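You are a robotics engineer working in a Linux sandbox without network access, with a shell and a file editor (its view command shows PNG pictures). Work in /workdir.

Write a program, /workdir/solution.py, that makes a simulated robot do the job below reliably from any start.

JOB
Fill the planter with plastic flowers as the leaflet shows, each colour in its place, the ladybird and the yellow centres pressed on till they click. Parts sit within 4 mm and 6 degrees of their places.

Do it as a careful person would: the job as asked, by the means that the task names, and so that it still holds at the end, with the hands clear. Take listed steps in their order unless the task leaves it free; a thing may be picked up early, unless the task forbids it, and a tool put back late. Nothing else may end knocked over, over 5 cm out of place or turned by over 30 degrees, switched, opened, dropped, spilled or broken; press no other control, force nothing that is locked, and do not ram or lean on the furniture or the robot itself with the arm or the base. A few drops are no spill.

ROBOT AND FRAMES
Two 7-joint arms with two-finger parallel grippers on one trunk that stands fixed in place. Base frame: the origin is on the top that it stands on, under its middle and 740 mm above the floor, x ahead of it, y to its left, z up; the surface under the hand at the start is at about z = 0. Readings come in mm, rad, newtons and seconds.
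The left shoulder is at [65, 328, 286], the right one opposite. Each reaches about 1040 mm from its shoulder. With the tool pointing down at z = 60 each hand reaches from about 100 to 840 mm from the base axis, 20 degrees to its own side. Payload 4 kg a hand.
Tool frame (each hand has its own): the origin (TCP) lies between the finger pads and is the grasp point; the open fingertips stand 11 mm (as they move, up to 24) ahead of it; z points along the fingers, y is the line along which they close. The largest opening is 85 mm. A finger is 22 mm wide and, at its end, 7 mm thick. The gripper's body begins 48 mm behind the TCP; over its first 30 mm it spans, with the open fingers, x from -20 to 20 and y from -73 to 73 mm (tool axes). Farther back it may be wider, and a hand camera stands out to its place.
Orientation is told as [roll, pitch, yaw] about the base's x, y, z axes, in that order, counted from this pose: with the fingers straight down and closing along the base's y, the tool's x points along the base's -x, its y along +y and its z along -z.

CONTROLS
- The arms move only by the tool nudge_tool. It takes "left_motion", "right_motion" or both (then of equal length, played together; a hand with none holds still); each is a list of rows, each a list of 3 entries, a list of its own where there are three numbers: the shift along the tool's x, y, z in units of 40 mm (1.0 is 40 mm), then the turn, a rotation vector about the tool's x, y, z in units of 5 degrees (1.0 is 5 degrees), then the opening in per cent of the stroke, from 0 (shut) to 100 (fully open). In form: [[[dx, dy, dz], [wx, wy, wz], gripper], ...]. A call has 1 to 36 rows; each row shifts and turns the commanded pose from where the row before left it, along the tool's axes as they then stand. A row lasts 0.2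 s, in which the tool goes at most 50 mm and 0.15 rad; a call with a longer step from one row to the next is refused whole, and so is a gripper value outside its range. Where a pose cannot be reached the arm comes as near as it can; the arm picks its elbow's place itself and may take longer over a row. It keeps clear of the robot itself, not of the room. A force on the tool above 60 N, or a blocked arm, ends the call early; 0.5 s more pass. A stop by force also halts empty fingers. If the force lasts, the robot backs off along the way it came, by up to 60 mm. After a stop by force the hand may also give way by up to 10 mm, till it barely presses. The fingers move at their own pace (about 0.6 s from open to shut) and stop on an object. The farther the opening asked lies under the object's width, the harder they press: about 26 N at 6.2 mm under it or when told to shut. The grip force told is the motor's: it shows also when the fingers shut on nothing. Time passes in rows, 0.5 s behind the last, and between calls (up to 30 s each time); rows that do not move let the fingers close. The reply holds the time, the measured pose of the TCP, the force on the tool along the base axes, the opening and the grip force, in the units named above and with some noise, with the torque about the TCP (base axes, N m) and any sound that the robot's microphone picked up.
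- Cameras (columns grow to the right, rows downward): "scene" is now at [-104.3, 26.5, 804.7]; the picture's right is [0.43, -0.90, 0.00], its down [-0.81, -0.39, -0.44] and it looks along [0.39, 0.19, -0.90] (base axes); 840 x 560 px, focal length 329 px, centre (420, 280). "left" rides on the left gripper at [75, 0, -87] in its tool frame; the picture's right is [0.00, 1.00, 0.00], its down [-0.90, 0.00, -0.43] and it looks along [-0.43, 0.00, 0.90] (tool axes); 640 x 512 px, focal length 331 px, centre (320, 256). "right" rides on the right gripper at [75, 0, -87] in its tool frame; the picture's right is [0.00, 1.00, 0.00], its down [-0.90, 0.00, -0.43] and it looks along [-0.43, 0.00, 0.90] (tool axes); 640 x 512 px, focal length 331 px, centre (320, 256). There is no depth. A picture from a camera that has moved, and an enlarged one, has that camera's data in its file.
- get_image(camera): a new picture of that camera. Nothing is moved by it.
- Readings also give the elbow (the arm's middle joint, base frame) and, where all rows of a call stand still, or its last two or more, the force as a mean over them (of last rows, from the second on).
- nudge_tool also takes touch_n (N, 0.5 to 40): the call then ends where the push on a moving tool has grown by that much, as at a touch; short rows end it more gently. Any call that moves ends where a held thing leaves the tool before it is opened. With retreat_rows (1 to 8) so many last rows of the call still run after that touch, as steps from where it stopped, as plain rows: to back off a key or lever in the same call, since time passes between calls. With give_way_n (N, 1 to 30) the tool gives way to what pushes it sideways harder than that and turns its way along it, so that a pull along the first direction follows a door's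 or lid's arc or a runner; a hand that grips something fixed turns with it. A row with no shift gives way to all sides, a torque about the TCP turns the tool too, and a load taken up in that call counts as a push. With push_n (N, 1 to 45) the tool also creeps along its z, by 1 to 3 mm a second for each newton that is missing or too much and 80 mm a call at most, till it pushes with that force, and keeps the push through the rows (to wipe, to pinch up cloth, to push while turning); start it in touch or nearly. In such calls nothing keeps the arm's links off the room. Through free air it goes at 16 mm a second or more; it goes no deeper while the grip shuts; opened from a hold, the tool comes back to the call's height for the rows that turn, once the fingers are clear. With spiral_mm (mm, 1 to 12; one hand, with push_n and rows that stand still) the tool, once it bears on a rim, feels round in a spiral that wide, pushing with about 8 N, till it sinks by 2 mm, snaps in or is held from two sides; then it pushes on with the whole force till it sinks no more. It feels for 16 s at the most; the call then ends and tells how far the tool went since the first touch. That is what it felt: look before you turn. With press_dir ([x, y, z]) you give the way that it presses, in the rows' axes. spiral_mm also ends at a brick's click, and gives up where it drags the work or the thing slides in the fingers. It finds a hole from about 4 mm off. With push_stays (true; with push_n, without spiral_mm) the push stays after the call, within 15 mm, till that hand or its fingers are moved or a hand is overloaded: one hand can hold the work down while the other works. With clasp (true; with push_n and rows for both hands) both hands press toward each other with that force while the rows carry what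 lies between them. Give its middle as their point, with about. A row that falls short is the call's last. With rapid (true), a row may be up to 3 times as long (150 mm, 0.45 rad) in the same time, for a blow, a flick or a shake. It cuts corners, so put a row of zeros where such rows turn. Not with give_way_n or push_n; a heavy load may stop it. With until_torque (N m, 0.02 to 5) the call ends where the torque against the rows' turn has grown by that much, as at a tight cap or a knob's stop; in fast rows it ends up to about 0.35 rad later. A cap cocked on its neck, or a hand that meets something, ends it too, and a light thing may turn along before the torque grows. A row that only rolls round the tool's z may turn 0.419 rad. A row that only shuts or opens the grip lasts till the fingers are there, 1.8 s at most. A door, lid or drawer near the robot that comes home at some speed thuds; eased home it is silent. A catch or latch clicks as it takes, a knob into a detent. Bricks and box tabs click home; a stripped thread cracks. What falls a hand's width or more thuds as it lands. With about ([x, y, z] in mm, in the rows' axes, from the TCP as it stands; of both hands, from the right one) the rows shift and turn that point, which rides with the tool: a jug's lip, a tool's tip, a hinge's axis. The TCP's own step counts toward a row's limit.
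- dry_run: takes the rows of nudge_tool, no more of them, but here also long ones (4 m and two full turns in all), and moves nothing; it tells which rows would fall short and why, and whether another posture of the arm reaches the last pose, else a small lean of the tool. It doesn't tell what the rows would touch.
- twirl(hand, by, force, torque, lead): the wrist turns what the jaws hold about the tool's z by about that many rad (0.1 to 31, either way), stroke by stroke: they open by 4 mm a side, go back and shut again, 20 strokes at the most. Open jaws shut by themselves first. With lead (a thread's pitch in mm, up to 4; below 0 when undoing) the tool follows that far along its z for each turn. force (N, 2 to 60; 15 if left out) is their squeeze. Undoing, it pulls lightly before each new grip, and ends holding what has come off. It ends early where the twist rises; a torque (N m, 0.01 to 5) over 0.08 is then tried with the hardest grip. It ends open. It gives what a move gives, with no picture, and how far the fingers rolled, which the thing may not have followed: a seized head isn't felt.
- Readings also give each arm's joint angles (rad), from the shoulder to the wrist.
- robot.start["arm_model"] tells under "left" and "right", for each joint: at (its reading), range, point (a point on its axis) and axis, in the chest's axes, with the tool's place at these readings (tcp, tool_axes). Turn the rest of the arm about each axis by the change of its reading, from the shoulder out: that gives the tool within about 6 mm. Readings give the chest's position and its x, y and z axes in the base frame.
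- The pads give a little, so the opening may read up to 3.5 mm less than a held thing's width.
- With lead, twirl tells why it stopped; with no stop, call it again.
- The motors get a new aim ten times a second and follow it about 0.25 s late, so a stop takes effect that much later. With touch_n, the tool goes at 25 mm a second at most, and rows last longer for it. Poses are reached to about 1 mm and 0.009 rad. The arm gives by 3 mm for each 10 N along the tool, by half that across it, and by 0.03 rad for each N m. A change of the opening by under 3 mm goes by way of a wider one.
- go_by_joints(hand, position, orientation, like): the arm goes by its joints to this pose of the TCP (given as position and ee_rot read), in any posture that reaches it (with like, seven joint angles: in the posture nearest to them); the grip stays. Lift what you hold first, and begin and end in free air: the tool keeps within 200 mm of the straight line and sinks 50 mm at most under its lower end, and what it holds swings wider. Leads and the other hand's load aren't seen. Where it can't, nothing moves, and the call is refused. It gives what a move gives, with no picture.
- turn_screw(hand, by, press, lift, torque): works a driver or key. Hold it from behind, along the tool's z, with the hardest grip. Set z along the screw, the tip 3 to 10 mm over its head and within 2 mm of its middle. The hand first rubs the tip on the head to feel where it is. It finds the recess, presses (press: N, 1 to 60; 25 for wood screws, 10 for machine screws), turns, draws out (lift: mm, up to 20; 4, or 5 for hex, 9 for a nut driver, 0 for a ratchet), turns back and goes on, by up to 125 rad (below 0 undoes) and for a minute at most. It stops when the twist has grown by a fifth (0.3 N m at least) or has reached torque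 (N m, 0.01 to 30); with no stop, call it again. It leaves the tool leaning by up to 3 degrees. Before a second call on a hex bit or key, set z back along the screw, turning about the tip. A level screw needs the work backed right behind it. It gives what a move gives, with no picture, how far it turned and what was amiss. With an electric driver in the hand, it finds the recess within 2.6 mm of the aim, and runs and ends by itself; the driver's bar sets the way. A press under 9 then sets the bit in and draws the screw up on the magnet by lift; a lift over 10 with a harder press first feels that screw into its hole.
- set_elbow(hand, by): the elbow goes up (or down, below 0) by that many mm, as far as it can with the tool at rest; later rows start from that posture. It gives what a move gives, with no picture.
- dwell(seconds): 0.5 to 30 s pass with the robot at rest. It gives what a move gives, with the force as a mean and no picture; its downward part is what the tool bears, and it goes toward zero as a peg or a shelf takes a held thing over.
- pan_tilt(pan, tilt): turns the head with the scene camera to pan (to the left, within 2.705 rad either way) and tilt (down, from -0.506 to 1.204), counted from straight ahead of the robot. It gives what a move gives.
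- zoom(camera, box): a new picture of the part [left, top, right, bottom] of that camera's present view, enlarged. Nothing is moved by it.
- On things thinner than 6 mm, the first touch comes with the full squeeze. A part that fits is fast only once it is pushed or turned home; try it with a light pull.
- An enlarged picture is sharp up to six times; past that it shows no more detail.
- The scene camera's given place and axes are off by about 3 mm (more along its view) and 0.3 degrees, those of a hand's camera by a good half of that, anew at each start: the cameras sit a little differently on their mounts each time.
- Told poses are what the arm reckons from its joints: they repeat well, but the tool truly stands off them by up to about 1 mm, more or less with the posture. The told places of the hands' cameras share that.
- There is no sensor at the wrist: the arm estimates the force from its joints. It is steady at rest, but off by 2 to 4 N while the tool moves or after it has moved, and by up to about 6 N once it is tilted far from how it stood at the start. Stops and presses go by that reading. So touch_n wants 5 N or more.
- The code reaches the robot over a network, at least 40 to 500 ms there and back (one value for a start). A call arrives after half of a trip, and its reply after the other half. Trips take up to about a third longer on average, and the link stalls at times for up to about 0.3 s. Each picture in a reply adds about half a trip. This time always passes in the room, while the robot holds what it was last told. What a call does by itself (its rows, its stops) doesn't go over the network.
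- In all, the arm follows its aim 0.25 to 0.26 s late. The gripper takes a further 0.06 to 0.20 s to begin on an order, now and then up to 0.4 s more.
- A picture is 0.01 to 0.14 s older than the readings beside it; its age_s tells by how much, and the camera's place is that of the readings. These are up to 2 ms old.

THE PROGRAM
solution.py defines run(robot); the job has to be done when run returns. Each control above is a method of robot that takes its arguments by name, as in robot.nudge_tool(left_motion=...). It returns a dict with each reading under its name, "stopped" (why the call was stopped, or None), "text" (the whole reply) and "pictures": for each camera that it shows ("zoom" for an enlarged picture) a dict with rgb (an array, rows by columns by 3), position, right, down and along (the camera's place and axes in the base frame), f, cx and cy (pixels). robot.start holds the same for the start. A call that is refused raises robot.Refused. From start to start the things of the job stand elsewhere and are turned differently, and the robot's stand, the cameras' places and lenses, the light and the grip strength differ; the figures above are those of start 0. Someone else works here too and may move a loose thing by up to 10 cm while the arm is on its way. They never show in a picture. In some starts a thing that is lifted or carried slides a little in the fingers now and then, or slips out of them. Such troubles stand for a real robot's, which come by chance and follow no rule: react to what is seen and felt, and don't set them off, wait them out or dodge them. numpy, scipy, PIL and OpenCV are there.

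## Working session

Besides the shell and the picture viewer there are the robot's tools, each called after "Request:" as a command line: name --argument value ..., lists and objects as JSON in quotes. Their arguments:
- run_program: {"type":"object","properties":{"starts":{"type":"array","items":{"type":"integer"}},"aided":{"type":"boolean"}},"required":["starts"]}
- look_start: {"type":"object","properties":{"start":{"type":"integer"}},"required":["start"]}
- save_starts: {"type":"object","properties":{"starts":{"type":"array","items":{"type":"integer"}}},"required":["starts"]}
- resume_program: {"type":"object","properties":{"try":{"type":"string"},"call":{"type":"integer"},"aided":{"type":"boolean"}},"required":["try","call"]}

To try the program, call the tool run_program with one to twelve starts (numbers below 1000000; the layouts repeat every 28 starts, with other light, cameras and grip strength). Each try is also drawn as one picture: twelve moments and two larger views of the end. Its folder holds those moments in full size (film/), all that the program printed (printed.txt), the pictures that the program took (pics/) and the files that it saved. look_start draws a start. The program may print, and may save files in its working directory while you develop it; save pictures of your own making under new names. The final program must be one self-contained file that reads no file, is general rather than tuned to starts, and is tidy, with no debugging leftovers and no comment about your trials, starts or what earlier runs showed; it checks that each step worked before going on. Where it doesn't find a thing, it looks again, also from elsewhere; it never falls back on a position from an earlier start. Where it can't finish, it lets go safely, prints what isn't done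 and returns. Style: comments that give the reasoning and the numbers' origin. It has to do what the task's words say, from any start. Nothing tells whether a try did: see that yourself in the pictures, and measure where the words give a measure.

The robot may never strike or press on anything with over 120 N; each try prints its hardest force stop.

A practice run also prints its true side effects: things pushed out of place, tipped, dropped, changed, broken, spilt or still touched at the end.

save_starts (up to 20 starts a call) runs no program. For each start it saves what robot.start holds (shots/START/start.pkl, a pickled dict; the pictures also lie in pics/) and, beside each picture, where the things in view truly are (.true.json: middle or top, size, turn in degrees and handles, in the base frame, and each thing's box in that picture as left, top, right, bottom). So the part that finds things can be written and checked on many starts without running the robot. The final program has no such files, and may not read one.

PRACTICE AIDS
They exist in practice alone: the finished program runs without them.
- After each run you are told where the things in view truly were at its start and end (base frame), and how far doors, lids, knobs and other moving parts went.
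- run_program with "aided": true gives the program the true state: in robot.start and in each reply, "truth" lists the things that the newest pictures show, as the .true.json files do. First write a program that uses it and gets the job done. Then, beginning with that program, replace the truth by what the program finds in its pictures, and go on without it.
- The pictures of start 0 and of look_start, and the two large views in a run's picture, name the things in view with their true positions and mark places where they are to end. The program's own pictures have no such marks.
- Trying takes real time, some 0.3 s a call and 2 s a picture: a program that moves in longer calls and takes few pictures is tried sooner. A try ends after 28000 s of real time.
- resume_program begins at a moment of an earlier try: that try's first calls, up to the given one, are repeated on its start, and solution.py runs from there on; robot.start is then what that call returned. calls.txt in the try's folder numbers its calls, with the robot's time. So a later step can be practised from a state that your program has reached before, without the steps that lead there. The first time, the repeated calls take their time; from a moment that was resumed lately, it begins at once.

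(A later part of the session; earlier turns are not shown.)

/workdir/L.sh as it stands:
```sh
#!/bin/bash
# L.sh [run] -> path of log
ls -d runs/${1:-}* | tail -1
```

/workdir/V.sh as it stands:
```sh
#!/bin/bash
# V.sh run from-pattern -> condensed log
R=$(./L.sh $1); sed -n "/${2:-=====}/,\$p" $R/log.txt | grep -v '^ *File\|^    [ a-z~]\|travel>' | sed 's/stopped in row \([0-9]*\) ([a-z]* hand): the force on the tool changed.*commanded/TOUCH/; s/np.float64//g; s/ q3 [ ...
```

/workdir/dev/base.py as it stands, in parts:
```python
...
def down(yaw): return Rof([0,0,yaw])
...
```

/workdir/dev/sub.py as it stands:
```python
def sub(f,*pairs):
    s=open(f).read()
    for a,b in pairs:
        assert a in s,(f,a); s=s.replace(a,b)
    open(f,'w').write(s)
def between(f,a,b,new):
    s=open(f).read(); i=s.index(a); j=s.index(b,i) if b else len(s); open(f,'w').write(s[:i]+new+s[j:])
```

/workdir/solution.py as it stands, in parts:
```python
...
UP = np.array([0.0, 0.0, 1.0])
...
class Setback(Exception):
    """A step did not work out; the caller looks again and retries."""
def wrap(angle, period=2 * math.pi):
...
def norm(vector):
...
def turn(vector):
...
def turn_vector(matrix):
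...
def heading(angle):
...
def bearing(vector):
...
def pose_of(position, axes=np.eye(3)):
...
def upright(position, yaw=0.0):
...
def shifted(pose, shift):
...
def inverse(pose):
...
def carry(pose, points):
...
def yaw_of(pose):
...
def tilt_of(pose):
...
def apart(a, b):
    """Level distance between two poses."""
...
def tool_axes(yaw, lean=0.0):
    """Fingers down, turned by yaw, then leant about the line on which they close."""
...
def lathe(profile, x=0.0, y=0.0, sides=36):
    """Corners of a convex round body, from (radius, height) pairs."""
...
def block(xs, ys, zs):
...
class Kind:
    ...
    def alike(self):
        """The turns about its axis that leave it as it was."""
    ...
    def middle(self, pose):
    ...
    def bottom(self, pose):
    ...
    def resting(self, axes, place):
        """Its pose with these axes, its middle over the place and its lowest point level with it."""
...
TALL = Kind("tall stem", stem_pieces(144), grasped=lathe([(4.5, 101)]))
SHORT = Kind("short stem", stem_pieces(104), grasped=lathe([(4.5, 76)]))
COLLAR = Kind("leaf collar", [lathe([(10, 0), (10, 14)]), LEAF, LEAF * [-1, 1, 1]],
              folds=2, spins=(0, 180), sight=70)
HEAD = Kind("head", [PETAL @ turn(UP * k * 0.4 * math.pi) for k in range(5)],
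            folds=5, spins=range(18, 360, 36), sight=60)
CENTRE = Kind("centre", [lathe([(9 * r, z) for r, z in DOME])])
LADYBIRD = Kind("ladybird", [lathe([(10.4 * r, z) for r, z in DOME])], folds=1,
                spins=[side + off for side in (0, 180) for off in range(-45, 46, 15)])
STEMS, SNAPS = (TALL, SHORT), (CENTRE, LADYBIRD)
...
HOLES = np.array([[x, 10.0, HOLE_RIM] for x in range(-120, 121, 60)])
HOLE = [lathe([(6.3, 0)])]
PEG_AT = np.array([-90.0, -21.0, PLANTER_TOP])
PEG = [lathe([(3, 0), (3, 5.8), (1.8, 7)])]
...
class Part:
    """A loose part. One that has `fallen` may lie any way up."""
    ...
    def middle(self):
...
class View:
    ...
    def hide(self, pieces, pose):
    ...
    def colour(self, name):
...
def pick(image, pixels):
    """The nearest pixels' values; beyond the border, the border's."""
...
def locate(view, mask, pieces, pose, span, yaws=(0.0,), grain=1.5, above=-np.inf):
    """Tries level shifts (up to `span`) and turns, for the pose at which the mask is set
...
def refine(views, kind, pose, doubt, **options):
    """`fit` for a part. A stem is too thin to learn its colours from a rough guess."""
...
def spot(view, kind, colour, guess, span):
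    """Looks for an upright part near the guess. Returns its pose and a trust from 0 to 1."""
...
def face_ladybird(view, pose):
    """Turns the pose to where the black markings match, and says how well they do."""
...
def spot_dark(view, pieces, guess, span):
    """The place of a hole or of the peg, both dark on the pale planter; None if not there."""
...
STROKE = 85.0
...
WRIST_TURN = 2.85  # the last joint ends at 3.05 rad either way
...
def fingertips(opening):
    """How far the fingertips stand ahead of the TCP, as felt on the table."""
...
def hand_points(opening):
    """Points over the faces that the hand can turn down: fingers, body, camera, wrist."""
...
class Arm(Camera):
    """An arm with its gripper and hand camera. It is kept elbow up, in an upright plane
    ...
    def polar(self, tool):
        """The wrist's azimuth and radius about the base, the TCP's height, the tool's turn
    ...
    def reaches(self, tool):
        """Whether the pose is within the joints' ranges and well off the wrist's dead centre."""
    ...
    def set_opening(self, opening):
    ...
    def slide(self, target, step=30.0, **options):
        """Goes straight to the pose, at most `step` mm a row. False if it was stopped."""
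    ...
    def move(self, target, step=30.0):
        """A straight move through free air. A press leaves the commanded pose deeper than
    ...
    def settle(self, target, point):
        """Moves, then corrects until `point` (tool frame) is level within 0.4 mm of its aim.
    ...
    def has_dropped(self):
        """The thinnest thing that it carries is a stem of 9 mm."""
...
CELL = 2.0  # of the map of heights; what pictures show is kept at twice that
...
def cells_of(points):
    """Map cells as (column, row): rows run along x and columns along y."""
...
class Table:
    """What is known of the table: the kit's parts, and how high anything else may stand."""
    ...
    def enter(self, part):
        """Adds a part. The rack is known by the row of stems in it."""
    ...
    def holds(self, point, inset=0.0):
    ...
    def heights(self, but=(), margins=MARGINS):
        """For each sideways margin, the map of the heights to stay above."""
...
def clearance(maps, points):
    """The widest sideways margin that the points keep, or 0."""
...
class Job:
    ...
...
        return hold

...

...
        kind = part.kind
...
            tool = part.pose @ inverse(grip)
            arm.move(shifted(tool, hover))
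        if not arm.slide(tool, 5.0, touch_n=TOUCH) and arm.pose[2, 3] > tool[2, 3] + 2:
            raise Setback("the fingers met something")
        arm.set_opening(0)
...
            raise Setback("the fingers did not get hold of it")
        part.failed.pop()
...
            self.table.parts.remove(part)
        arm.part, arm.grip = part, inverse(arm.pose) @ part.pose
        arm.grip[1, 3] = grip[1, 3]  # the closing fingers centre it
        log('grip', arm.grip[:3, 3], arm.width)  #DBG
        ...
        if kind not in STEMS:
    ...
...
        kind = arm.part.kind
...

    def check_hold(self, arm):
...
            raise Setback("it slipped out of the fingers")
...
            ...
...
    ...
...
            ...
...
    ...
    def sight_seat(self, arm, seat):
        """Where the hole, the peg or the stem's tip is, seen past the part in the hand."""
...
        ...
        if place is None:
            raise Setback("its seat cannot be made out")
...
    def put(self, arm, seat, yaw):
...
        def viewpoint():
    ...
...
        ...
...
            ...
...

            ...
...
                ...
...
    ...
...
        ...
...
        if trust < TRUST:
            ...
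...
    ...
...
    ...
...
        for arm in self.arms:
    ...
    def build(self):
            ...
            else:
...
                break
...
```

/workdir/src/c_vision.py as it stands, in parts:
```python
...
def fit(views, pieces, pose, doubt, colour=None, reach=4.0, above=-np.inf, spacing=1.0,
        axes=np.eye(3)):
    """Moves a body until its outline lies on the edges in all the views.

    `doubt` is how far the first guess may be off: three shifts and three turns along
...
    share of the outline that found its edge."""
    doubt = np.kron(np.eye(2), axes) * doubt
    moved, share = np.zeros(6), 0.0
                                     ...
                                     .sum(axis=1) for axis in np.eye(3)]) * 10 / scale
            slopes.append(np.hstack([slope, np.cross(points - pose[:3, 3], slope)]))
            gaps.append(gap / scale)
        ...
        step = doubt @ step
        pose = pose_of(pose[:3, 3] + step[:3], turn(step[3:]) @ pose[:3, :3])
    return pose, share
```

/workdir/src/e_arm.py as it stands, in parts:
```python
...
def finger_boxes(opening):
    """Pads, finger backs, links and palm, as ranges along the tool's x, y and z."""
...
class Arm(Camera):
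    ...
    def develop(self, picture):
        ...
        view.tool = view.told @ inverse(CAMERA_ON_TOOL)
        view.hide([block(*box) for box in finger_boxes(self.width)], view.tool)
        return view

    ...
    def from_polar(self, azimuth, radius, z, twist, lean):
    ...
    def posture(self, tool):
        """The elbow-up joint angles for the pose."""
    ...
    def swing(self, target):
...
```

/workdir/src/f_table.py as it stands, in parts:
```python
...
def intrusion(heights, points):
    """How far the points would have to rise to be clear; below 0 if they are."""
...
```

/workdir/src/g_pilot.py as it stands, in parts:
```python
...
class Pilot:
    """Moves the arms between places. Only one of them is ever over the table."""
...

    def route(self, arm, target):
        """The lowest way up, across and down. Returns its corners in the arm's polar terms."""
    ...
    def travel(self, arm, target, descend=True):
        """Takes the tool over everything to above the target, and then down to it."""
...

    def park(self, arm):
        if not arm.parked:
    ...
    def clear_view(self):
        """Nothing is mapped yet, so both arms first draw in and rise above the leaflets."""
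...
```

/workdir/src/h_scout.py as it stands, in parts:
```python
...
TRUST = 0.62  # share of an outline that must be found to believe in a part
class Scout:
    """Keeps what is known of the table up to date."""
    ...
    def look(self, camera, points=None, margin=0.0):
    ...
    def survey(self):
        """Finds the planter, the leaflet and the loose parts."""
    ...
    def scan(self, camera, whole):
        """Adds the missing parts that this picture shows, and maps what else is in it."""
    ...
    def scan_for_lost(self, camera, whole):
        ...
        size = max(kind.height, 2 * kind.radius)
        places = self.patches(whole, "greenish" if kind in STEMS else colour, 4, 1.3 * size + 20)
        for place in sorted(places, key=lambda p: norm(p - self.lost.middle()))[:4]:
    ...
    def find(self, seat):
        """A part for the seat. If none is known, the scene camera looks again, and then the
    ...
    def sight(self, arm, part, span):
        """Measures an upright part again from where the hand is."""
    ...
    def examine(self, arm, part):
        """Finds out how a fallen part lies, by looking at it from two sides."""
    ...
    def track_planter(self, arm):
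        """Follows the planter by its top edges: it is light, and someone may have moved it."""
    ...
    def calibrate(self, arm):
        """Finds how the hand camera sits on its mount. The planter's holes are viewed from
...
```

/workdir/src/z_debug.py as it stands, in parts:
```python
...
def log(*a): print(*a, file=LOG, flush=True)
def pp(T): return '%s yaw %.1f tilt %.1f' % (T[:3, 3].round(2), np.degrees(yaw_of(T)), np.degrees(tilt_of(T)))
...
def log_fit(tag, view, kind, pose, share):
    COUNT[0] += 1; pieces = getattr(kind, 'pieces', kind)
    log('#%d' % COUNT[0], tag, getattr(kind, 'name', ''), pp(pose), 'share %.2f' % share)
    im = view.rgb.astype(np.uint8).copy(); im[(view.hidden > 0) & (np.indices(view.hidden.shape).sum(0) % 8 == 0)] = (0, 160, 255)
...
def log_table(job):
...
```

```bash
cd /workdir && cat > src/i_plan.py <<'E'
# ---------------------------------------------------------------- choosing grips

GAP = 9.0  # the fingers open this much wider than the part
PAD = 11.0  # half a finger's width
CROWDING = {0: np.inf, 2: 12.0, 6: 4.0, 12: 1.0, 20: 0.0}  # cost of each clearance
DETOUR = 14.0  # cost of setting a part down on the way to its seat
LEANS = np.radians([0, 5, -5, 10, -10, 15, -15, 20, -20, 26, -26])
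# To right a fallen part the hand leans further, until its body or its camera nears the table.
STEEP_LEANS = np.radians([0, 15, -15, 30, -30, -40, 45, 52, 60, 68, 75])

Hold = namedtuple("Hold", "arm tool width")


def is_upright(pose):
    return tilt_of(pose) < 0.1


def grips_on(part):
    """Tool poses and widths that grip the part as it lies, closing on a level line."""
    kind, pose = part.kind, part.pose
    points = carry(pose, kind.grasped)
    if math.sin(tilt_of(pose)) < 0.1:
        yaws = [bearing(pose[:3, :3] @ heading(spin)) for spin in kind.spins]
    else:
        yaws = bearing(pose[:3, 2]) + np.array([0, math.pi])
    for yaw in yaws:
        across = points @ heading(yaw + math.pi / 2)
        corner = sum(points[np.abs(across - end) < 0.3].mean(axis=0)
                     for end in (across.min(), across.max())) / 2
        corner[2] = max(kind.bottom(pose) + 2, corner[2] - (14 if is_upright(pose) else 7))
        for lean in LEANS if is_upright(pose) else STEEP_LEANS:
            # The more a pad leans, the nearer its lowest corner comes to the part's middle.
            axes, side = tool_axes(yaw, lean), math.copysign(1, lean)
            offset = side * max(PAD * (1 - abs(lean) / (math.pi / 4)), -3) * heading(yaw)
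            on_tool = [-side * PAD, 0, fingertips(np.ptp(across))]
            yield pose_of(corner + offset - axes @ on_tool, axes), np.ptp(across)


def lean_of(tool):
    return math.pi - tilt_of(tool)


class Planner:
    """Weighs the ways to bring a part to one seat, as the table is now."""

    def __init__(self, arms, table, seat, part):
        self.arms, self.table, self.seat = arms, table, seat
        self.maps = table.heights([part] + [other for other in table.seats
                                            if other.hole == seat.hole and seat.filled])
        self.seat_maps = table.heights([part] + [other for other in table.seats
                                                 if other.hole == seat.hole])
        self.weighed = {}

    @staticmethod
    def strain(arm, tool, width, maps, rise):
        """Cost of working at this pose; the arm must be able to go straight up from it."""
        if not all(arm.reaches(shifted(tool, UP * z)) for z in (-3, rise)):
            return np.inf
        room = clearance(maps, carry(tool, hand_points(round(width + GAP))))
        return CROWDING[room] + 0.4 * (arm.polar(tool)[3] / WRIST_TURN) ** 2

    def passes_stem(self, tool):
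        """Whether the tip of the seat's stem stays short of the palm or beside it."""
        seat = self.seat
        tip = carry(inverse(tool) @ self.table.planter @ seat.place, UP * seat.depth)
        return seat.kind is not COLLAR or abs(tip[0]) > 26

    def at_seat(self, arm, grip, width):
        """The cost of seating a part that is held so, and its best turn about its axis."""
        seat, options = self.seat, [(np.inf, 0.0)]
        for yaw in seat.kind.alike() if arm.calibrated else []:
            tool = self.table.planter @ seat.place @ upright([0, 0, 0], yaw) @ inverse(grip)
            if lean_of(tool) < 0.82 and self.passes_stem(tool):
                # Seen along the row, the stems would hide one another.
                along = abs(tool[:3, 0] @ self.table.planter[:3, 0])
                cost = self.strain(arm, tool, width, self.seat_maps, seat.depth + seat.kind.sight + 20)
                options.append((cost + 2 * along ** 4 + 12 * lean_of(tool), yaw))
        return min(options)

    def onward(self, hold, part):
        """The cost of what follows a grip: seating the part, or setting it down once more."""
        grip = inverse(hold.tool) @ part.pose
        detour = DETOUR + 12 * (lean_of(grip) + 0.45 * (part.kind is COLLAR))
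        if not is_upright(part.pose):
            detour += 20 + 20 * lean_of(grip)
            if part.kind not in STEMS:
                return detour
        key = hold.arm, tuple(grip[:3, 0 if part.kind.folds else 2:3].round(2).ravel())
        if key not in self.weighed:
            self.weighed[key] = self.at_seat(hold.arm, grip, hold.width)[0]
        return min(self.weighed[key], detour)

    def best_hold(self, part):
        """The cheapest way to pick the part up, and its cost."""
        options = []
        for arm, (tool, width) in itertools.product(self.arms, grips_on(part)):
            cost = self.strain(arm, tool, width, self.maps, 70) + 4 * lean_of(tool)
            cost += 0.8 if arm.parked else 0.1 * abs(arm.polar(tool)[3] - arm.polar(arm.pose)[3])
            cost += 6 * sum(tried.arm is arm and norm(tried.tool[:3, :3] - tool[:3, :3]) < 0.6
                            for tried in part.failed)
            options.append((cost, Hold(arm, tool, width)))
        best, least = None, np.inf
        for cost, hold in sorted(options, key=lambda option: option[0]):
            if cost < least and cost + self.onward(hold, part) < least:
                best, least = hold, cost + self.onward(hold, part)
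        return best, least

    def free_places(self, arm):
        """Some bare places with room all round, near the planter and the hand."""
        table = self.table
        room = cv2.distanceTransform((self.maps[20] == 0).astype(np.uint8), cv2.DIST_L2, 5) * CELL
        places = table.ground[::4, ::4].reshape(-1, 3)
        places = places[pick(room, cells_of(places)) > 25]
        costs = (np.linalg.norm(places - table.planter[:3, 3], axis=1)
                 + 0.5 * np.linalg.norm(places - arm.pose[:3, 3], axis=1)
                 - 4 * np.minimum(pick(room, cells_of(places)), 60))
        chosen = []
        for place in places[np.argsort(costs)]:
            if all(norm(place - other) > 90 for other in chosen) and table.holds(place, 90):
                chosen.append(place)
        return chosen[:10]

    def best_rest(self, arm):
        """Where and how to set down what the arm holds, so that it is easiest to go on from.
        Returns the tool's pose and the pose in which the part should come to rest."""
        kind, axis = arm.part.kind, arm.grip[:3, 2]
        righting = math.atan2(axis[0], -axis[2])  # the lean at which the part is upright
        tipping = math.atan2(kind.radius, kind.height / 2) - 0.07  # from less, it rights itself
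        hand = hand_points(round(arm.width + GAP))
        options = []
        for lean in [righting] if abs(righting) < 0.7 else STEEP_LEANS:
            tilt = abs(wrap(righting - lean))
            tool = pose_of([0, 0, 0], tool_axes(0, lean))
            held = tool @ arm.grip
            height = max(-kind.bottom(held), 2 - carry(tool, hand)[:, 2].min())
            tool[:3, 3] = -kind.middle(held) * [1, 1, 0] + UP * height
            settling = -tilt if tilt < tipping else math.pi / 2 - tilt
            axes = turn(settling * heading(bearing(held[:3, 2]) + math.pi / 2)) @ held[:3, :3]
            drop = height + kind.bottom(held) + kind.height / 2 * abs(settling)
            for (rank, place), yaw in itertools.product(enumerate(self.free_places(arm)),
                                                        np.arange(12) * math.pi / 6):
                there = upright(place, yaw)
                cost = self.strain(arm, there @ tool, arm.width, self.maps, 70)
                options.append((cost + 0.4 * rank + 0.3 * drop + 4 * tilt + 30 * (tilt > tipping),
                                there @ tool, there @ kind.resting(axes, np.zeros(3))))
        best, least = None, np.inf
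        for cost, tool, rest in sorted(options, key=lambda option: option[0])[:40]:
            if cost + 2 + 6 * (kind is COLLAR) < least:
                cost += min(self.best_hold(Part(kind, arm.part.colour, rest))[1], 200)
                if cost < least:
                    best, least = (tool, rest), cost
        if best is None:
            raise Setback("there is nowhere to set it down")
        return best


E
cat > src/j_job.py <<'E'
# ---------------------------------------------------------------- the job

TOUCH = 7.0  # N; the force reading wanders by up to 4 N on the move
PRESSES = (10, 14, 19, 25)  # N; the gentlest that snaps a cap on leaves it least strained
# A part is corrected at about half of what the job allows (4 mm, 6 degrees).
HEIGHT_SLACK, TURN_SLACK = 3.0, math.radians(3)
ATTEMPTS = 14


class Job:
    def __init__(self, robot):
        self.arms = [Arm(robot, "left"), Arm(robot, "right")]
        self.table = Table(self.arms)
        self.pilot = Pilot(self.arms, self.table)
        self.scout = Scout(robot, self.pilot)
        self.first_grip = self.first_fit = None

    def planner(self, seat, part):
        return Planner(self.arms, self.table, seat, part)

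    # ------------------------------------------------------------ picking up

    def choose(self, seat, part):
        hold, cost = self.planner(seat, part).best_hold(part)
        if hold is None:
            raise Setback("the fingers cannot get at it")
        log('choose', hold.arm.name, np.degrees(hold.arm.polar(hold.tool)[3:]).round(), 'cost %.1f' % cost)  #DBG
        return hold

    def approach(self, seat, part):
        """Looks at the part and at what is round it from above. Returns the arm that looked."""
        hold, _ = self.planner(seat, part).best_hold(part)
        arm = hold.arm if hold else min(self.arms, key=lambda a: norm(a.shoulder - part.middle()))
        yaw = yaw_of(hold.tool) if hold else bearing(part.middle() - arm.shoulder)
        if part.fallen:
            self.scout.examine(arm, part)
        self.pilot.hover(arm, carry(part.pose, part.kind.grasped.mean(axis=0)), yaw + math.pi)
        if is_upright(part.pose):
            self.scout.sight(arm, part, 14)
        self.scout.scan(arm, self.scout.look(arm))

    def grasp(self, seat, part):
        """Closes the fingers on the part where it is. Returns the arm."""
        kind = part.kind
        arm, tool, width = hold = self.choose(seat, part)
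        part.failed.append(hold)
        grip = inverse(tool) @ part.pose
        fingers = carry(tool, hand_points(round(width + GAP)))[:, 2].min()
        hover = UP * (carry(part.pose, kind.corners)[:, 2].max() - fingers + 18)
        arm.set_opening(width + GAP)
        self.pilot.travel(arm, shifted(tool, hover))
        if is_upright(part.pose) and not seat.filled:
            self.scout.sight(arm, part, 8)
            tool = part.pose @ inverse(grip)
            arm.move(shifted(tool, hover))
        if not arm.slide(tool, 5.0, touch_n=TOUCH) and arm.pose[2, 3] > tool[2, 3] + 2:
            raise Setback("the fingers met something")
        arm.set_opening(0)
        if abs(arm.width + 1 - width) > 4.5:
            arm.set_opening(width + GAP)
            part.fallen = True
            raise Setback("the fingers did not get hold of it")
        part.failed.pop()
        if part in self.table.parts:
            self.table.parts.remove(part)
        arm.part, arm.grip = part, inverse(arm.pose) @ part.pose
        arm.grip[1, 3] = grip[1, 3]  # the closing fingers centre it
        log('grip', arm.grip[:3, 3], arm.width)  #DBG
        self.first_grip = self.first_fit = arm.grip
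        if kind not in STEMS:
            # The closing fingers may turn it, but they do not lift or tip it.
            self.first_fit, _ = self.fit_in_hand(arm)
            spin = yaw_of(inverse(arm.grip) @ self.first_fit) if is_upright(part.pose) else 0.0
            arm.grip = self.first_grip = arm.grip @ upright([0, 0, 0], spin)
            arm.grip[1, 3] = self.first_fit[1, 3]
        return arm

    def fit_in_hand(self, arm):
        """The held part's pose in the tool's frame, as the hand camera shows it."""
        kind = arm.part.kind
        view = self.scout.look(arm, carry(arm.pose @ self.first_grip, kind.corners), 10)
        pose = view.tool @ self.first_grip
        closing, axis = view.tool[:3, 1], pose[:3, 2]
        doubt = [6, 1, 4, 0.01, 0.06, 0] if kind in STEMS else [1, 0.5, 2, 0.01, 0.06, 0.15]
        pose, share = refine([view], kind, pose, doubt, reach=6.0,
                             axes=np.column_stack([np.cross(closing, axis), closing, axis]))
        if kind is LADYBIRD:
            pose, _ = face_ladybird(view, pose)
        log_fit('hold', view, kind, pose, share)  #DBG
        return inverse(view.tool) @ pose, share

    def check_hold(self, arm):
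        """Follows the part if it slides in the fingers; returns how far it has since the last
        check. Only the change from the first picture counts, so errors of the model cancel."""
        if arm.has_dropped():
            raise Setback("it slipped out of the fingers")
        seen, share = self.fit_in_hand(arm)
        before, arm.grip = arm.grip, seen @ inverse(self.first_fit) @ self.first_grip
        corners = arm.part.kind.corners
        slid = [np.linalg.norm(carry(arm.grip, corners) - carry(grip, corners), axis=1).max()
                for grip in (before, self.first_grip)]
        log('   in hand', (arm.grip[:3, 3] - self.first_grip[:3, 3]).round(2), np.degrees(turn_vector(arm.grip[:3, :3] @ self.first_grip[:3, :3].T)).round(1), np.round(slid, 1), 'share %.2f' % share, arm.width)  #DBG
        if share < TRUST or (arm.part.kind not in STEMS and slid[1] > 5):
            arm.part.fallen = True
            raise Setback("it has slid too far in the fingers")
        return slid[0]

    # ------------------------------------------------------------ setting down

    def release(self, arm):
        part, arm.part = arm.part, None
        part.pose = arm.pose @ arm.grip
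        arm.set_opening(arm.width + GAP)
        return part

    def unload(self, arm, seat):
        """Sets down what the hand holds, or looks for it if it has slipped out."""
        if arm.has_dropped():
            self.scout.lost = self.release(arm)
            log('DROPPED', pp(self.scout.lost.pose))  #DBG
            self.pilot.hover(arm, self.scout.lost.middle() * [1, 1, 0], yaw_of(arm.pose) + math.pi, 300)
            arm.set_opening(STROKE)
            self.scout.scan(arm, self.scout.look(arm))
        elif arm.part:
            tool, rest = self.planner(seat, arm.part).best_rest(arm)
            log('SET DOWN', pp(rest), np.degrees(arm.polar(tool)[3:]).round())  #DBG
            self.pilot.travel(arm, shifted(tool, UP * 20))
            arm.slide(shifted(tool, UP * -0.5), 2.5, touch_n=TOUCH)
            part = self.release(arm)
            part.fallen |= not is_upright(part.pose)
            part.pose = rest
            self.table.enter(part)
            arm.move(shifted(arm.aim, UP * 60), 10.0)

    # ------------------------------------------------------------ fitting

    def sight_seat(self, arm, seat):
        """Where the hole, the peg or the stem's tip is, seen past the part in the hand."""
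        planter = self.table.planter
        entry = carry(planter @ seat.place, UP * seat.depth)
        view = self.scout.look(arm, entry, 20)
        view.hide(seat.kind.pieces, view.tool @ arm.grip)
        if seat.kind in STEMS:
            place = spot_dark(view, HOLE, carry(planter, HOLES[seat.hole]), 9)
            log_fit('hole', view, HOLE, upright(entry if place is None else place), place is not None)  #DBG
        elif seat.kind is LADYBIRD:
            place = spot_dark(view, PEG, carry(planter, PEG_AT), 9)
            log_fit('peg', view, PEG, upright(entry if place is None else place), place is not None)  #DBG
        else:
            # A stem leans by up to a degree in its hole, so only its top tells where to aim.
            stem = seat.stem
            above = stem.height - (6 if seat.kind is CENTRE else 26)
            pose, _ = locate(view, view.colour("greenish"), stem.pieces,
                             upright(entry - UP * stem.height), 9, grain=0.8, above=above)
            pose, share = refine([view], stem, pose, [2, 2, 0, 0, 0, 0], reach=1.5,
                                 above=max(above, stem.height - 12), spacing=0.4)
            log_fit('tip', view, stem, pose, share)  #DBG
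            place = pose[:3, 3] if share > TRUST else None
        if place is None:
            raise Setback("its seat cannot be made out")
        return np.array([*place[:2], entry[2] - seat.depth])

    def seated_tool(self, arm, seat, yaw):
        """The tool's pose with the part that it holds in its seat."""
        return self.table.planter @ seat.place @ upright([0, 0, 0], yaw) @ inverse(arm.grip)

    def put(self, arm, seat, yaw):
        """Carries the part to its seat, aims it by sight and pushes it home."""
        def viewpoint():
            tool = shifted(self.seated_tool(arm, seat, yaw), UP * seat.depth)
            return shifted(tool, -seat.kind.sight * tool[:3, 2])

        self.pilot.travel(arm, viewpoint(), descend=False)
        self.check_hold(arm)
        self.scout.track_planter(arm)
        self.pilot.travel(arm, viewpoint())
        offset = self.sight_seat(arm, seat) - (self.table.planter @ seat.place)[:3, 3]
        for _ in range(3):
            home = shifted(self.seated_tool(arm, seat, yaw), offset)
            arm.settle(shifted(home, UP * (seat.depth + 6)), arm.grip[:3, 3])
            if self.check_hold(arm) < 1.0:
                break
        self.push_home(arm, seat, home[2, 3])

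    def push_home(self, arm, seat, height):
        """Lowers the tool to this height, feeling for the way in, and lets go there."""
        def short():
            return arm.pose[2, 3] - height

        def press(force, **options):
            arm.rest(4, push_n=force, press_dir=(-arm.pose[2, :3]).tolist(), **options)
            arm.aim = pose_of(arm.pose[:3, 3], arm.aim[:3, :3])
            log('pressed', force, options, 'short %.1f' % short(), arm.sounds)  #DBG

        def snapped():
            return arm.sounds.rfind("snap") > arm.sounds.rfind("pop")

        arm.sounds = "snap" * seat.home
        # A touch on the lead-in eases once the part has slid down it, so it is simply tried again.
        for _ in range(3):
            arm.slide(shifted(arm.aim, UP * (height - 1 - arm.aim[2, 3])), 2.5, touch_n=TOUCH)
            log('lowered: short %.1f' % short(), arm.sounds, 'touch' * bool(arm.stopped), (arm.pose[:3, :3].T @ ((arm.pose - arm.aim)[:3, 3] * [1, 1, 0])).round(1), (arm.force @ arm.pose[:3, :3]).round(1))  #DBG
            if short() < HEIGHT_SLACK or arm.has_dropped():
                break
        else:
            press(8, spiral_mm=4)
            arm.slide(shifted(arm.aim, UP * (-1 - short())), 2.5, touch_n=TOUCH)
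            if short() > HEIGHT_SLACK + 1.5 and not snapped():
                arm.move(shifted(arm.aim, UP * (seat.depth + 25 - short())), 5.0)
                raise Setback("it would not go in")
        for force in PRESSES if seat.kind in SNAPS else ():
            if not snapped() and not arm.has_dropped():
                press(force)
        self.release(arm)
        seat.filled, seat.home = True, seat.kind not in SNAPS or snapped()
        arm.move(shifted(arm.aim, UP * {COLLAR: 20, TALL: 70, SHORT: 70}.get(seat.kind, 45)), 10.0)

    def inspect(self, arm, seat):
        """Measures the seated part from where the hand is. Returns it if it needs correcting."""
        kind, goal = seat.kind, self.table.planter @ seat.place
        view = self.scout.look(arm, carry(goal, kind.corners), 14)
        if kind in (COLLAR, HEAD):
            view.hide([lathe([(4.5, kind.height), (4.5, seat.depth)])], goal)
        pose, trust = spot(view, kind, seat.colour, goal, 9)
        log_fit('placed', view, kind, pose, trust)  #DBG
        log('   off', pp(inverse(goal) @ pose), 'trust %.2f' % trust)  #DBG
        if trust < TRUST:
            seat.filled = seat.home = False
            self.scout.lost = Part(kind, seat.colour, goal)
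            raise Setback("it is not in its seat")
        twist = wrap(yaw_of(pose) - yaw_of(goal), 2 * math.pi / kind.folds) if kind.folds else 0.0
        seat.checked = seat.home and abs(twist) < TURN_SLACK and apart(pose, goal) < 5
        return Part(kind, seat.colour, pose)

    def correct(self, seat, part):
        """Grips the part again in its seat, turns it true and pushes it home."""
        log('CORRECT', seat)  #DBG
        arm = self.grasp(seat, part)
        tools = [self.seated_tool(arm, seat, yaw) for yaw in seat.kind.alike()]
        tool = min(tools, key=lambda pose: norm(pose[:3, :3] - arm.pose[:3, :3]))
        if seat.kind.folds:
            arm.slide(shifted(tool, (arm.pose @ arm.grip - tool @ arm.grip)[:3, 3]))
        self.push_home(arm, seat, tool[2, 3])
        return arm

    def attempt(self, seat):
        """One go at the seat, from whatever state the last one left."""
        for arm in self.arms:
            self.unload(arm, seat)
        if not seat.filled:
            part = self.scout.find(seat)
            self.approach(seat, part)
            arm = self.grasp(seat, part)
            standing = is_upright(part.pose)
            arm.move(shifted(arm.aim, UP * (55 if part.kind in STEMS else 30)), 12.0)
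            cost, yaw = self.planner(seat, part).at_seat(arm, arm.grip, arm.width)
            if cost == np.inf or not (standing or part.kind in STEMS):
                return  # the next attempt sets it down where it can be gripped better
            self.put(arm, seat, yaw)
        else:
            arm = min(self.arms, key=lambda a: (not a.calibrated, a.parked))
            self.pilot.hover(arm, carry(self.table.planter @ seat.place, UP * seat.kind.height),
                             yaw_of(self.table.planter) + math.pi / 2, 120)
            self.scout.track_planter(arm)
        part = self.inspect(arm, seat)
        if not seat.checked:
            self.inspect(self.correct(seat, part), seat)

    def build(self):
        self.pilot.clear_view()
        self.scout.survey()
        log_table(self)  #DBG
        for arm in self.arms:
            self.scout.calibrate(arm)
        for seat in self.table.seats:
            log('=====', seat)  #DBG
            for _ in range(ATTEMPTS):
                log_state(self)  #DBG
                try:
                    self.attempt(seat)
                except Setback as setback:
                    log('SETBACK', setback)  #DBG
                if seat.checked:
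                    break
            else:
                print("Not done:", seat)
                break
        for arm in self.arms:
            self.pilot.park(arm)
        log_end(self)  #DBG


def run(robot):
    Job(robot).build()
E
python3 - <<'E'
exec(open('/workdir/dev/sub.py').read())
between('/workdir/src/z_debug.py','def log_end','_run = run','''def log_state(job): pass
def log_end(job):
    sc = job.scout; sc.robot.pan_tilt(pan=float(bearing(job.table.planter[:3, 3] + [160, 0, 0])), tilt=1.0)
    r = sc.robot.get_image(camera='scene'); sc.look(sc.scene)
    v = sc.look(sc.scene, carry(job.table.planter, block((-150, 150), (-30, 30), (0, 160))), 10)
    cv2.imwrite('end.jpg', v.rgb.astype(np.uint8)[..., ::-1]); log_table(job); log('real time', time.time() - T0)
    T = r.get('truth')
    if T:
        pickle.dump(T, open('truth_end.pkl', 'wb'))
''')
E
./build.sh; python3 -m pyflakes solution.py 2>&1 | head
```

```text
python3.13: No module named pyflakes
```

Request:
run_program --starts '[0]' --aided true

```text
start 0: the program ran to its end; ended at 442 s after 290 calls; force stops 0; side effects: fl leaves is still touched; picture: runs/014_start0/film.png
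truly, at the start (base frame, mm): marbled planter middle [239.0, 92.0, 24.0], turned -23.0 degrees; tall stem middle [463.0, -140.0, 78.0], turned -92.0 degrees; flower head middle [627.0, 429.0, 6.0], turned -151.0 degrees; leaf collar middle [364.0, 353.0, 7.0], turned -108.0 degrees; short stem middle [460.0, -232.0, 58.0], turned -92.0 degrees; flower head middle [529.0, 434.0, 6.0], turned -12.0 degrees; tall stem middle [462.0, -186.0, 78.0], turned -92.0 degrees; leaf collar middle [296.0, 226.0, 7.0], turned -14.0 degrees; short stem middle [465.0, -94.0, 58.0], turned -92.0 degrees; flower head middle [233.0, 316.0, 6.0], turned -125.0 degrees; tall stem middle [459.0, -278.0, 78.0], turned -92.0 degrees; flower head middle [535.0, 583.0, 6.0], turned -75.0 degrees; leaf collar middle [313.0, 553.0, 7.0], turned 134.0 degrees; flower centre middle [213.0, -179.0, 7.0], turned -85.0 degrees; flower centre middle [242.0, -112.0, 7.0], turned 143.0 degrees; flower centre middle [94.0, -72.0, 7.0], turned 117.0 degrees
truly, at the end (base frame, mm): marbled planter middle [239.0, 93.0, 24.0], turned -24.0 degrees; tall stem middle [133.0, 150.0, 84.0], turned 64.0 degrees; leaf collar middle [364.0, 353.0, 7.0], turned -108.0 degrees; short stem middle [298.0, 78.0, 64.0], turned 96.0 degrees; flower head middle [529.0, 434.0, 6.0], turned -12.0 degrees; tall stem middle [243.0, 102.0, 84.0], turned -26.0 degrees; leaf collar middle [242.0, 100.0, 328.0], turned 90.0 degrees; short stem middle [188.0, 126.0, 64.0], turned 79.0 degrees; flower head middle [233.0, 316.0, 6.0], turned -125.0 degrees; tall stem middle [353.0, 54.0, 84.0], turned -101.0 degrees; flower head middle [535.0, 583.0, 6.0], turned -75.0 degrees; leaf collar middle [313.0, 553.0, 7.0],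 turned 134.0 degrees; flower centre middle [213.0, -179.0, 7.0], turned -85.0 degrees; flower centre middle [242.0, -112.0, 7.0], turned 143.0 degrees; flower centre middle [94.0, -72.0, 7.0], turned 117.0 degrees; flower centre middle [439.0, 40.0, 7.0], turned 178.0 degrees
Not done: teal leaf collar of flower 1
CRASH Setback('the right arm did not arrive (None)')
```

```bash
cd /workdir && ./V.sh | grep -v '^  \. \|^#' | head -62; R=$(./L.sh); grep -n -m1 -B9 SETBACK $R/log.txt | cut -c1-200
```

```text
===== red ladybird
choose right [131.   0.] cost 0.3
grip [ 0.04  0.   26.61] 20.0
   in hand [ 0.03  0.   -0.17] [-0.  -0.2 -0. ] [0.2 0.2] share 0.93 20.0
   in hand [ 0.04  0.02 -0.21] [-0.  -0.4 -0. ] [0.1 0.3] share 0.88 20.0
lowered: short 0.7  snap touch [-0.6  0.1  0. ] [ 0.1 -1.8 -0.1]
   off [-0.36 -0.24  0.18] yaw 0.0 tilt 0.0 trust 0.93
===== green short stem of flower 2
choose right [-133.   -5.] cost 5.7
grip [ 6.8   0.   87.34] 8.9
   in hand [-1.4   0.32  2.56] [ 0.1  1.5 -0. ] [5.1 5.1] share 1.00 8.9
   in hand [-1.35  0.14  2.86] [ 0.2  1.7 -0. ] [0.5 5.5] share 0.94 8.9
lowered: short 22.8  touch [-0.3 -0.2  0. ] [ 0.9  3.  -0.9]
lowered: short -0.8   [-0.2  0.   0. ] [-0.2  1.5 -2.2]
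   off [ 0.41 -0.52 -0.09] yaw -0.0 tilt 0.0 trust 0.93
===== green short stem of flower 4
choose right [-134.    0.] cost 4.7
grip [-0.05  0.   86.55] 8.9
   in hand [-1.26  0.29  1.88] [ 0.1  1.  -0. ] [3.6 3.6] share 1.00 8.9
   in hand [-1.34  0.21  2.17] [0.1 1.1 0. ] [0.4 4. ] share 0.99 8.9
lowered: short 22.9  touch [-0.3  0.1  0. ] [ 1.8  1.8 -0.6]
lowered: short -0.7   [-0.8  0.3  0. ] [ 0.4  1.8 -1. ]
   off [-0.81 -0.66 -0.07] yaw -0.0 tilt 0.0 trust 0.95
===== green tall stem of flower 1
choose right [-115.    0.] cost 1.4
grip [ -0.69   0.   111.7 ] 8.9
   in hand [-1.95  0.11  1.99] [-0.   1.1  0. ] [5.1 5.1] share 1.00 8.9
   in hand [-1.39  0.02  1.31] [0. 1. 0.] [1.  4.1] share 0.97 8.9
   in hand [-1.54  0.01  1.57] [0.  1.1 0. ] [0.5 4.6] share 0.95 8.9
lowered: short -0.5   [-0.8  0.2  0. ] [ 2.7  0.5 -1. ]
   off [ 0.23 -0.59 -0.17] yaw -0.0 tilt 0.0 trust 0.98
===== green tall stem of flower 3
choose right [-20.   0.] cost 0.0
grip [  0.51   0.   111.4 ] 8.9
   in hand [-1.37  0.06  2.06] [ 0.2  1.1 -0. ] [4.6 4.6] share 1.00 8.9
   in hand [-1.04  0.04  2.07] [0.2 1.2 0. ] [0.3 4.5] share 0.95 8.9
lowered: short -0.6   [ 0.  0. -0.] [-0.8  1.8 -1.5]
   off [ 0.58 -0.74 -0.24] yaw -0.0 tilt 0.0 trust 0.95
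===== green tall stem of flower 5
choose right [68.  0.] cost 0.2
grip [  0.05   0.   110.99] 8.9
   in hand [-1.13  0.17  3.43] [0.  0.6 0. ] [4.3 4.3] share 0.91 8.9
   in hand [-0.97  0.21  3.66] [-0.   0.8  0. ] [0.5 4.7] share 0.91 8.9
lowered: short -0.6   [-1.  -0.1  0. ] [ 2.6  0.4 -0.7]
   off [-0.55 -0.51 -0.19] yaw -0.0 tilt 0.0 trust 0.97
===== teal leaf collar of flower 1
choose right [-81.   0.] cost 19.5
grip [-0.07  0.   26.27] 20.0
SET DOWN [275.99 212.     0.02] yaw 90.2 tilt 0.1 [22. -0.]
choose right [ 17. -26.] cost 8.6
grip [ 7.42 -0.01 28.1 ] 20.0
SETBACK the right arm did not arrive (None)
SET DOWN [308.02 196.     0.02] yaw 90.3 tilt 0.1 [ 20. -26.]
SETBACK the right arm found no way (it found no way there; nothing moved)
SET DOWN [308.02 196.     0.02] yaw 90.3 tilt 0.1 [ 20. -26.]
SETBACK the right arm found no way (it found no way there; nothing moved)
SET DOWN [308.02 196.     0.02] yaw 90.3 tilt 0.1 [ 20. -26.]
SETBACK the right arm found no way (it found no way there; nothing moved)
SET DOWN [308.02 196.     0.02] yaw 90.3 tilt 0.1 [ 20. -26.]
SETBACK the right arm found no way (it found no way there; nothing moved)
SET DOWN [308.02 196.     0.02] yaw 90.3 tilt 0.1 [ 20. -26.]
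SETBACK the right arm found no way (it found no way there; nothing moved)
321-  . r 423.1 attempt>grasp>move [276.8, 215.3, 57.7] [-0.005, -0.452, -1.572] F [3.5, 1.5, -0.8] w 28.9 0.1 q3 0.037  
322-  . r 424.9 attempt>grasp [276.5, 215.8, 27.7] [-0.005, -0.452, -1.572] F [3.7, 1.8, -0.4] w 28.9 0.1 q3 0.035  
323-  . r 425.9 attempt>grasp>set_opening>rest [276.5, 215.9, 27.9] [-0.005, -0.452, -1.572] F [2.5, 1.5, 1.0] w 20.0 25.6 q3 0.035  
324-grip [ 7.42 -0.01 28.1 ] 20.0
325-#84 hold leaf collar [276.65 210.08  -0.64] yaw 90.0 tilt 0.0 share 1.00
326-  . r 427.6 attempt>move [277.1, 215.7, 58.1] [-0.002, -0.457, -1.574] F [3.6, 0.0, -0.3] w 20.0 25.7 q3 0.037  
327-  . r 428.9 put>travel>move [277.6, 215.2, 108.1] [0.0, -0.457, -1.576] F [3.8, 1.2, -1.5] w 20.0 24.8 q3 0.038  
328-  . r 431.9 put>travel>move [243.2, 108.7, 333.7] [0.0, -0.452, -1.574] F [4.2, 1.7, -1.7] w 20.0 25.4 q3 0.206  
329-  . r 432.7 put>travel>move [242.4, 105.1, 340.6] [0.007, -0.441, -1.578] F [2.6, 2.1, 0.7] w 20.0 26.0 q3 0.206  
330:SETBACK the right arm did not arrive (None)
```

```bash
cd /workdir && R=$(./L.sh); grep 'hold tall\|calibrated' $R/log.txt | head -4; N=$(grep -m1 'hold tall' $R/log.txt | cut -d' ' -f1 | tr -d '#'); python3 - <<E
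import cv2,glob,numpy as np
m=cv2.imread(sorted(glob.glob('$R/map_*.png'))[0]); d=cv2.imread('$R/dbg_%03d.jpg'%$N)[:,200:440]
d=cv2.resize(d,(300,640)); cv2.imwrite('pics/a.png',np.hstack([m,d]))
E
```

```text
calibrated left [0.1725, -0.1881, 1.9781, -0.0008, 0.0007, 0.0, 0.338, -0.8312, 0.001] 20 0.10089620570372144
calibrated right [0.1524, -1.3972, 1.7132, -0.0027, -0.0037, -0.0012, -0.5965, -0.5247, 0.0011] 18 0.10965068906721918
#57 hold tall stem [133.42 148.51 157.95] yaw 156.0 tilt 1.0 share 1.00
#60 hold tall stem [133.33 150.17  46.39] yaw 155.9 tilt 0.0 share 0.97
```

View /workdir/pics/a.png

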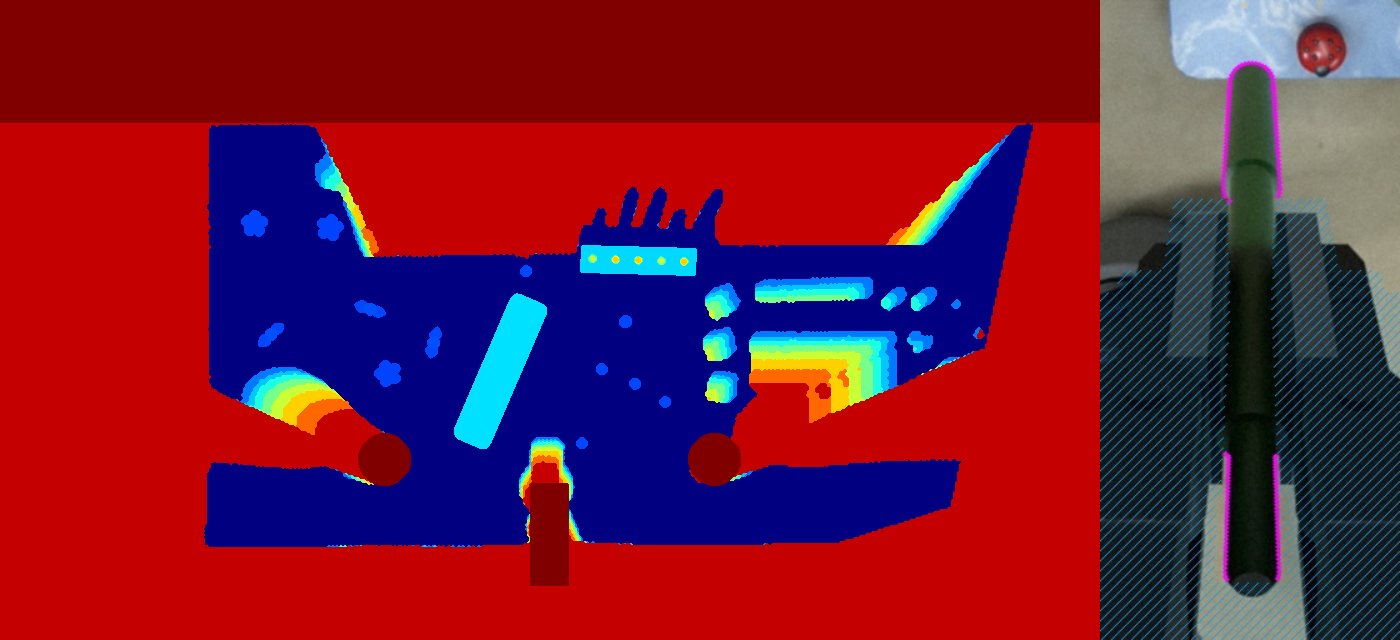

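```bash
cd /workdir && python3 - <<'E'
exec(open('dev/sub.py').read())
sub('src/c_vision.py',('axes=np.eye(3)):\n    """Moves','axes=np.eye(3), pivot=np.zeros(3)):\n    """Moves'),
('''along
    `axes`. Only the body above the height `above` is used. Returns the pose and the
    share of the outline that found its edge."""''','''along
    `axes`, about its point `pivot`. Only the body above the height `above` is used.
    Returns the pose and the share of the outline that found its edge."""'''),
('np.cross(points - pose[:3, 3], slope)','np.cross(points - carry(pose, pivot), slope)'),
('''        pose = pose_of(pose[:3, 3] + step[:3], turn(step[3:]) @ pose[:3, :3])
''','''        pose = pose_of(carry(pose, pivot) + step[:3], turn(step[3:]) @ pose[:3, :3]) @ pose_of(-pivot)
'''))
sub('src/e_arm.py',('''        view.hide([block(*box) for box in finger_boxes(self.width)], view.tool)
''','''        palm, *fingers = (block(*box) for box in finger_boxes(self.width))
        view.hide([palm - UP * 6, *fingers], view.tool)  # the palm's near edge is bevelled
'''))
sub('src/j_job.py',('[6, 1, 4, 0.01, 0.06, 0]','[0.3, 0.5, 4, 0.01, 0.06, 0]'),
('''closing, axis]))
''','''closing, axis]),
                             pivot=UP * kind.grasped[:, 2].mean())
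'''),
('''        self.pilot.travel(arm, viewpoint(), descend=False)
''','''        lift = max(OVER_FLOWERS - seat.kind.bottom(viewpoint() @ arm.grip), 0)
        self.pilot.travel(arm, shifted(viewpoint(), UP * lift))
'''),('''        self.pilot.travel(arm, viewpoint())
''','''        self.pilot.travel(arm, shifted(viewpoint(), UP * lift))
        arm.move(viewpoint())
'''))
sub('src/i_plan.py',('''                cost = self.strain(arm, tool, width, self.seat_maps, seat.depth + seat.kind.sight + 20)
''','''                cost = self.strain(arm, tool, width, self.seat_maps, rise)
'''),('''        seat, options = self.seat, [(np.inf, 0.0)]
''','''        seat, options = self.seat, [(np.inf, 0.0)]
        rise = max(seat.depth + seat.kind.sight, OVER_FLOWERS - seat.place[2, 3]) + 10
'''),('Hold = named','OVER_FLOWERS = 182.0  # a part at this height clears the finished flowers\n\nHold = named'))
between('src/g_pilot.py','    def route(self','    def park(self','''    @staticmethod
    def climb(arm, stop, z):
        """The corners of the way from a stop up to the height z: straight up as far as the
        arm reaches, and from there on straightening the hand and drawing it in."""
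        top = stop.copy()
        for height in np.linspace(stop[2], z, 2 + int((z - stop[2]) / 10))[1:]:
            if not arm.reaches(arm.from_polar(*stop[:2], height, *stop[3:])):
                break
            top[2] = height
        offset = arm.from_polar(*top)[:2, 3] - arm.shoulder[:2]
        radii = sorted([norm(offset), *range(200, 740, 10)], key=lambda r: abs(r - norm(offset)))
        radius = next((r for r in radii if arm.reaches(arm.from_polar(0, r, z, 0, 0))), 300)
        return top, np.array([bearing(offset), radius, z, np.clip(stop[3], -2.8, 2.8), 0.0])

    def route(self, arm, target):
        """The lowest way up, across and down. Returns its corners in the arm's polar terms."""
        ground = self.table.heights(margins=[20])[20]
        points = hand_points(round(arm.width))
        if arm.part:
            points = np.vstack([points, carry(arm.grip, arm.part.kind.corners[::5])])

        def clear(corners):
            way = (stop for a, b in zip(corners, corners[1:]) for stop in
                   np.linspace(a, b, 2 + int(np.abs(b - a) @ [a[1], 1, 0, 100, 300] / 20)))
            return all(intrusion(ground, carry(arm.from_polar(*stop), points)) < -12 for stop in way)

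        start, end = arm.polar(arm.pose), arm.polar(target)
        near = np.abs(end - start) @ [1, 0.003, 0, 1, 1] < 0.4
        for z in np.arange(max(start[2], end[2]), 560, 15):
            (top, out), (last, back) = self.climb(arm, start, z), self.climb(arm, end, z)
            for corners in [[top, last]] * int(near) + [[top, out, back, last]]:
                if clear(corners):
                    return corners
        raise Setback("there is no clear way")

    def travel(self, arm, target, descend=True):
        """Takes the tool over everything to above the target, and then down to it."""
        for other in self.arms:
            if other is not arm:
                self.park(other)
        corners = self.route(arm, target)
        arm.parked = False
        if corners[0][2] > arm.pose[2, 3] + 3:
            arm.move(arm.from_polar(*corners[0]))
        # Short swings keep close to the planned arc, and restore the elbow-up posture.
        for a, b in zip(corners, corners[1:]):
            azimuth, radius, z, twist, lean = np.abs(b - a)
            hops = max(azimuth / 1.2, (radius + z) / 200, twist / 6, lean / 0.47)
            for stop in np.linspace(a, b, math.ceil(hops - 0.02) + 1)[1:]:
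                tool = arm.from_polar(*stop)
                if arm.reaches(tool):
                    arm.swing(tool)
                else:
                    arm.move(tool)
        if descend:
            arm.move(target)

''')
E
./build.sh
```

```text
(no output)
```

Request:
run_program --starts '[0]' --aided true

```text
start 0: the program ran to its end; ended at 953 s after 585 calls; force stops 0; side effects: none; picture: runs/015_start0/film.png
truly, at the start (base frame, mm): marbled planter middle [239.0, 92.0, 24.0], turned -23.0 degrees; tall stem middle [463.0, -140.0, 78.0], turned -92.0 degrees; flower head middle [627.0, 429.0, 6.0], turned -151.0 degrees; leaf collar middle [364.0, 353.0, 7.0], turned -108.0 degrees; short stem middle [460.0, -232.0, 58.0], turned -92.0 degrees; flower head middle [529.0, 434.0, 6.0], turned -12.0 degrees; tall stem middle [462.0, -186.0, 78.0], turned -92.0 degrees; leaf collar middle [296.0, 226.0, 7.0], turned -14.0 degrees; short stem middle [465.0, -94.0, 58.0], turned -92.0 degrees; flower head middle [233.0, 316.0, 6.0], turned -125.0 degrees; tall stem middle [459.0, -278.0, 78.0], turned -92.0 degrees; flower head middle [535.0, 583.0, 6.0], turned -75.0 degrees; leaf collar middle [313.0, 553.0, 7.0], turned 134.0 degrees; flower centre middle [213.0, -179.0, 7.0], turned -85.0 degrees; flower centre middle [242.0, -112.0, 7.0], turned 143.0 degrees; flower centre middle [94.0, -72.0, 7.0], turned 117.0 degrees
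truly, at the end (base frame, mm): marbled planter middle [241.0, 90.0, 24.0], turned -23.0 degrees; tall stem middle [135.0, 146.0, 84.0], turned 61.0 degrees; flower head middle [627.0, 429.0, 6.0], turned -151.0 degrees; leaf collar middle [180.0, -12.0, 7.0], turned -30.0 degrees; short stem middle [300.0, 76.0, 64.0], turned 96.0 degrees; flower head middle [529.0, 434.0, 6.0], turned -12.0 degrees; tall stem middle [245.0, 99.0, 84.0], turned -39.0 degrees; leaf collar middle [134.0, 146.0, 77.0], turned 157.0 degrees; short stem middle [190.0, 123.0, 64.0], turned 80.0 degrees; flower head middle [233.0, 316.0, 6.0], turned -125.0 degrees; tall stem middle [355.0, 52.0, 84.0], turned -100.0 degrees; flower head middle [535.0, 583.0, 6.0], turned -75.0 degrees; leaf collar middle [313.0, 553.0, 7.0], turned 134.0 degrees; flower centre middle [213.0, -179.0, 7.0], turned -85.0 degrees; flower centre middle [242.0, -112.0, 7.0], turned 143.0 degrees; flower centre middle [94.0, -72.0, 7.0], turned 117.0 degrees
Not done: teal leaf collar of flower 3
```

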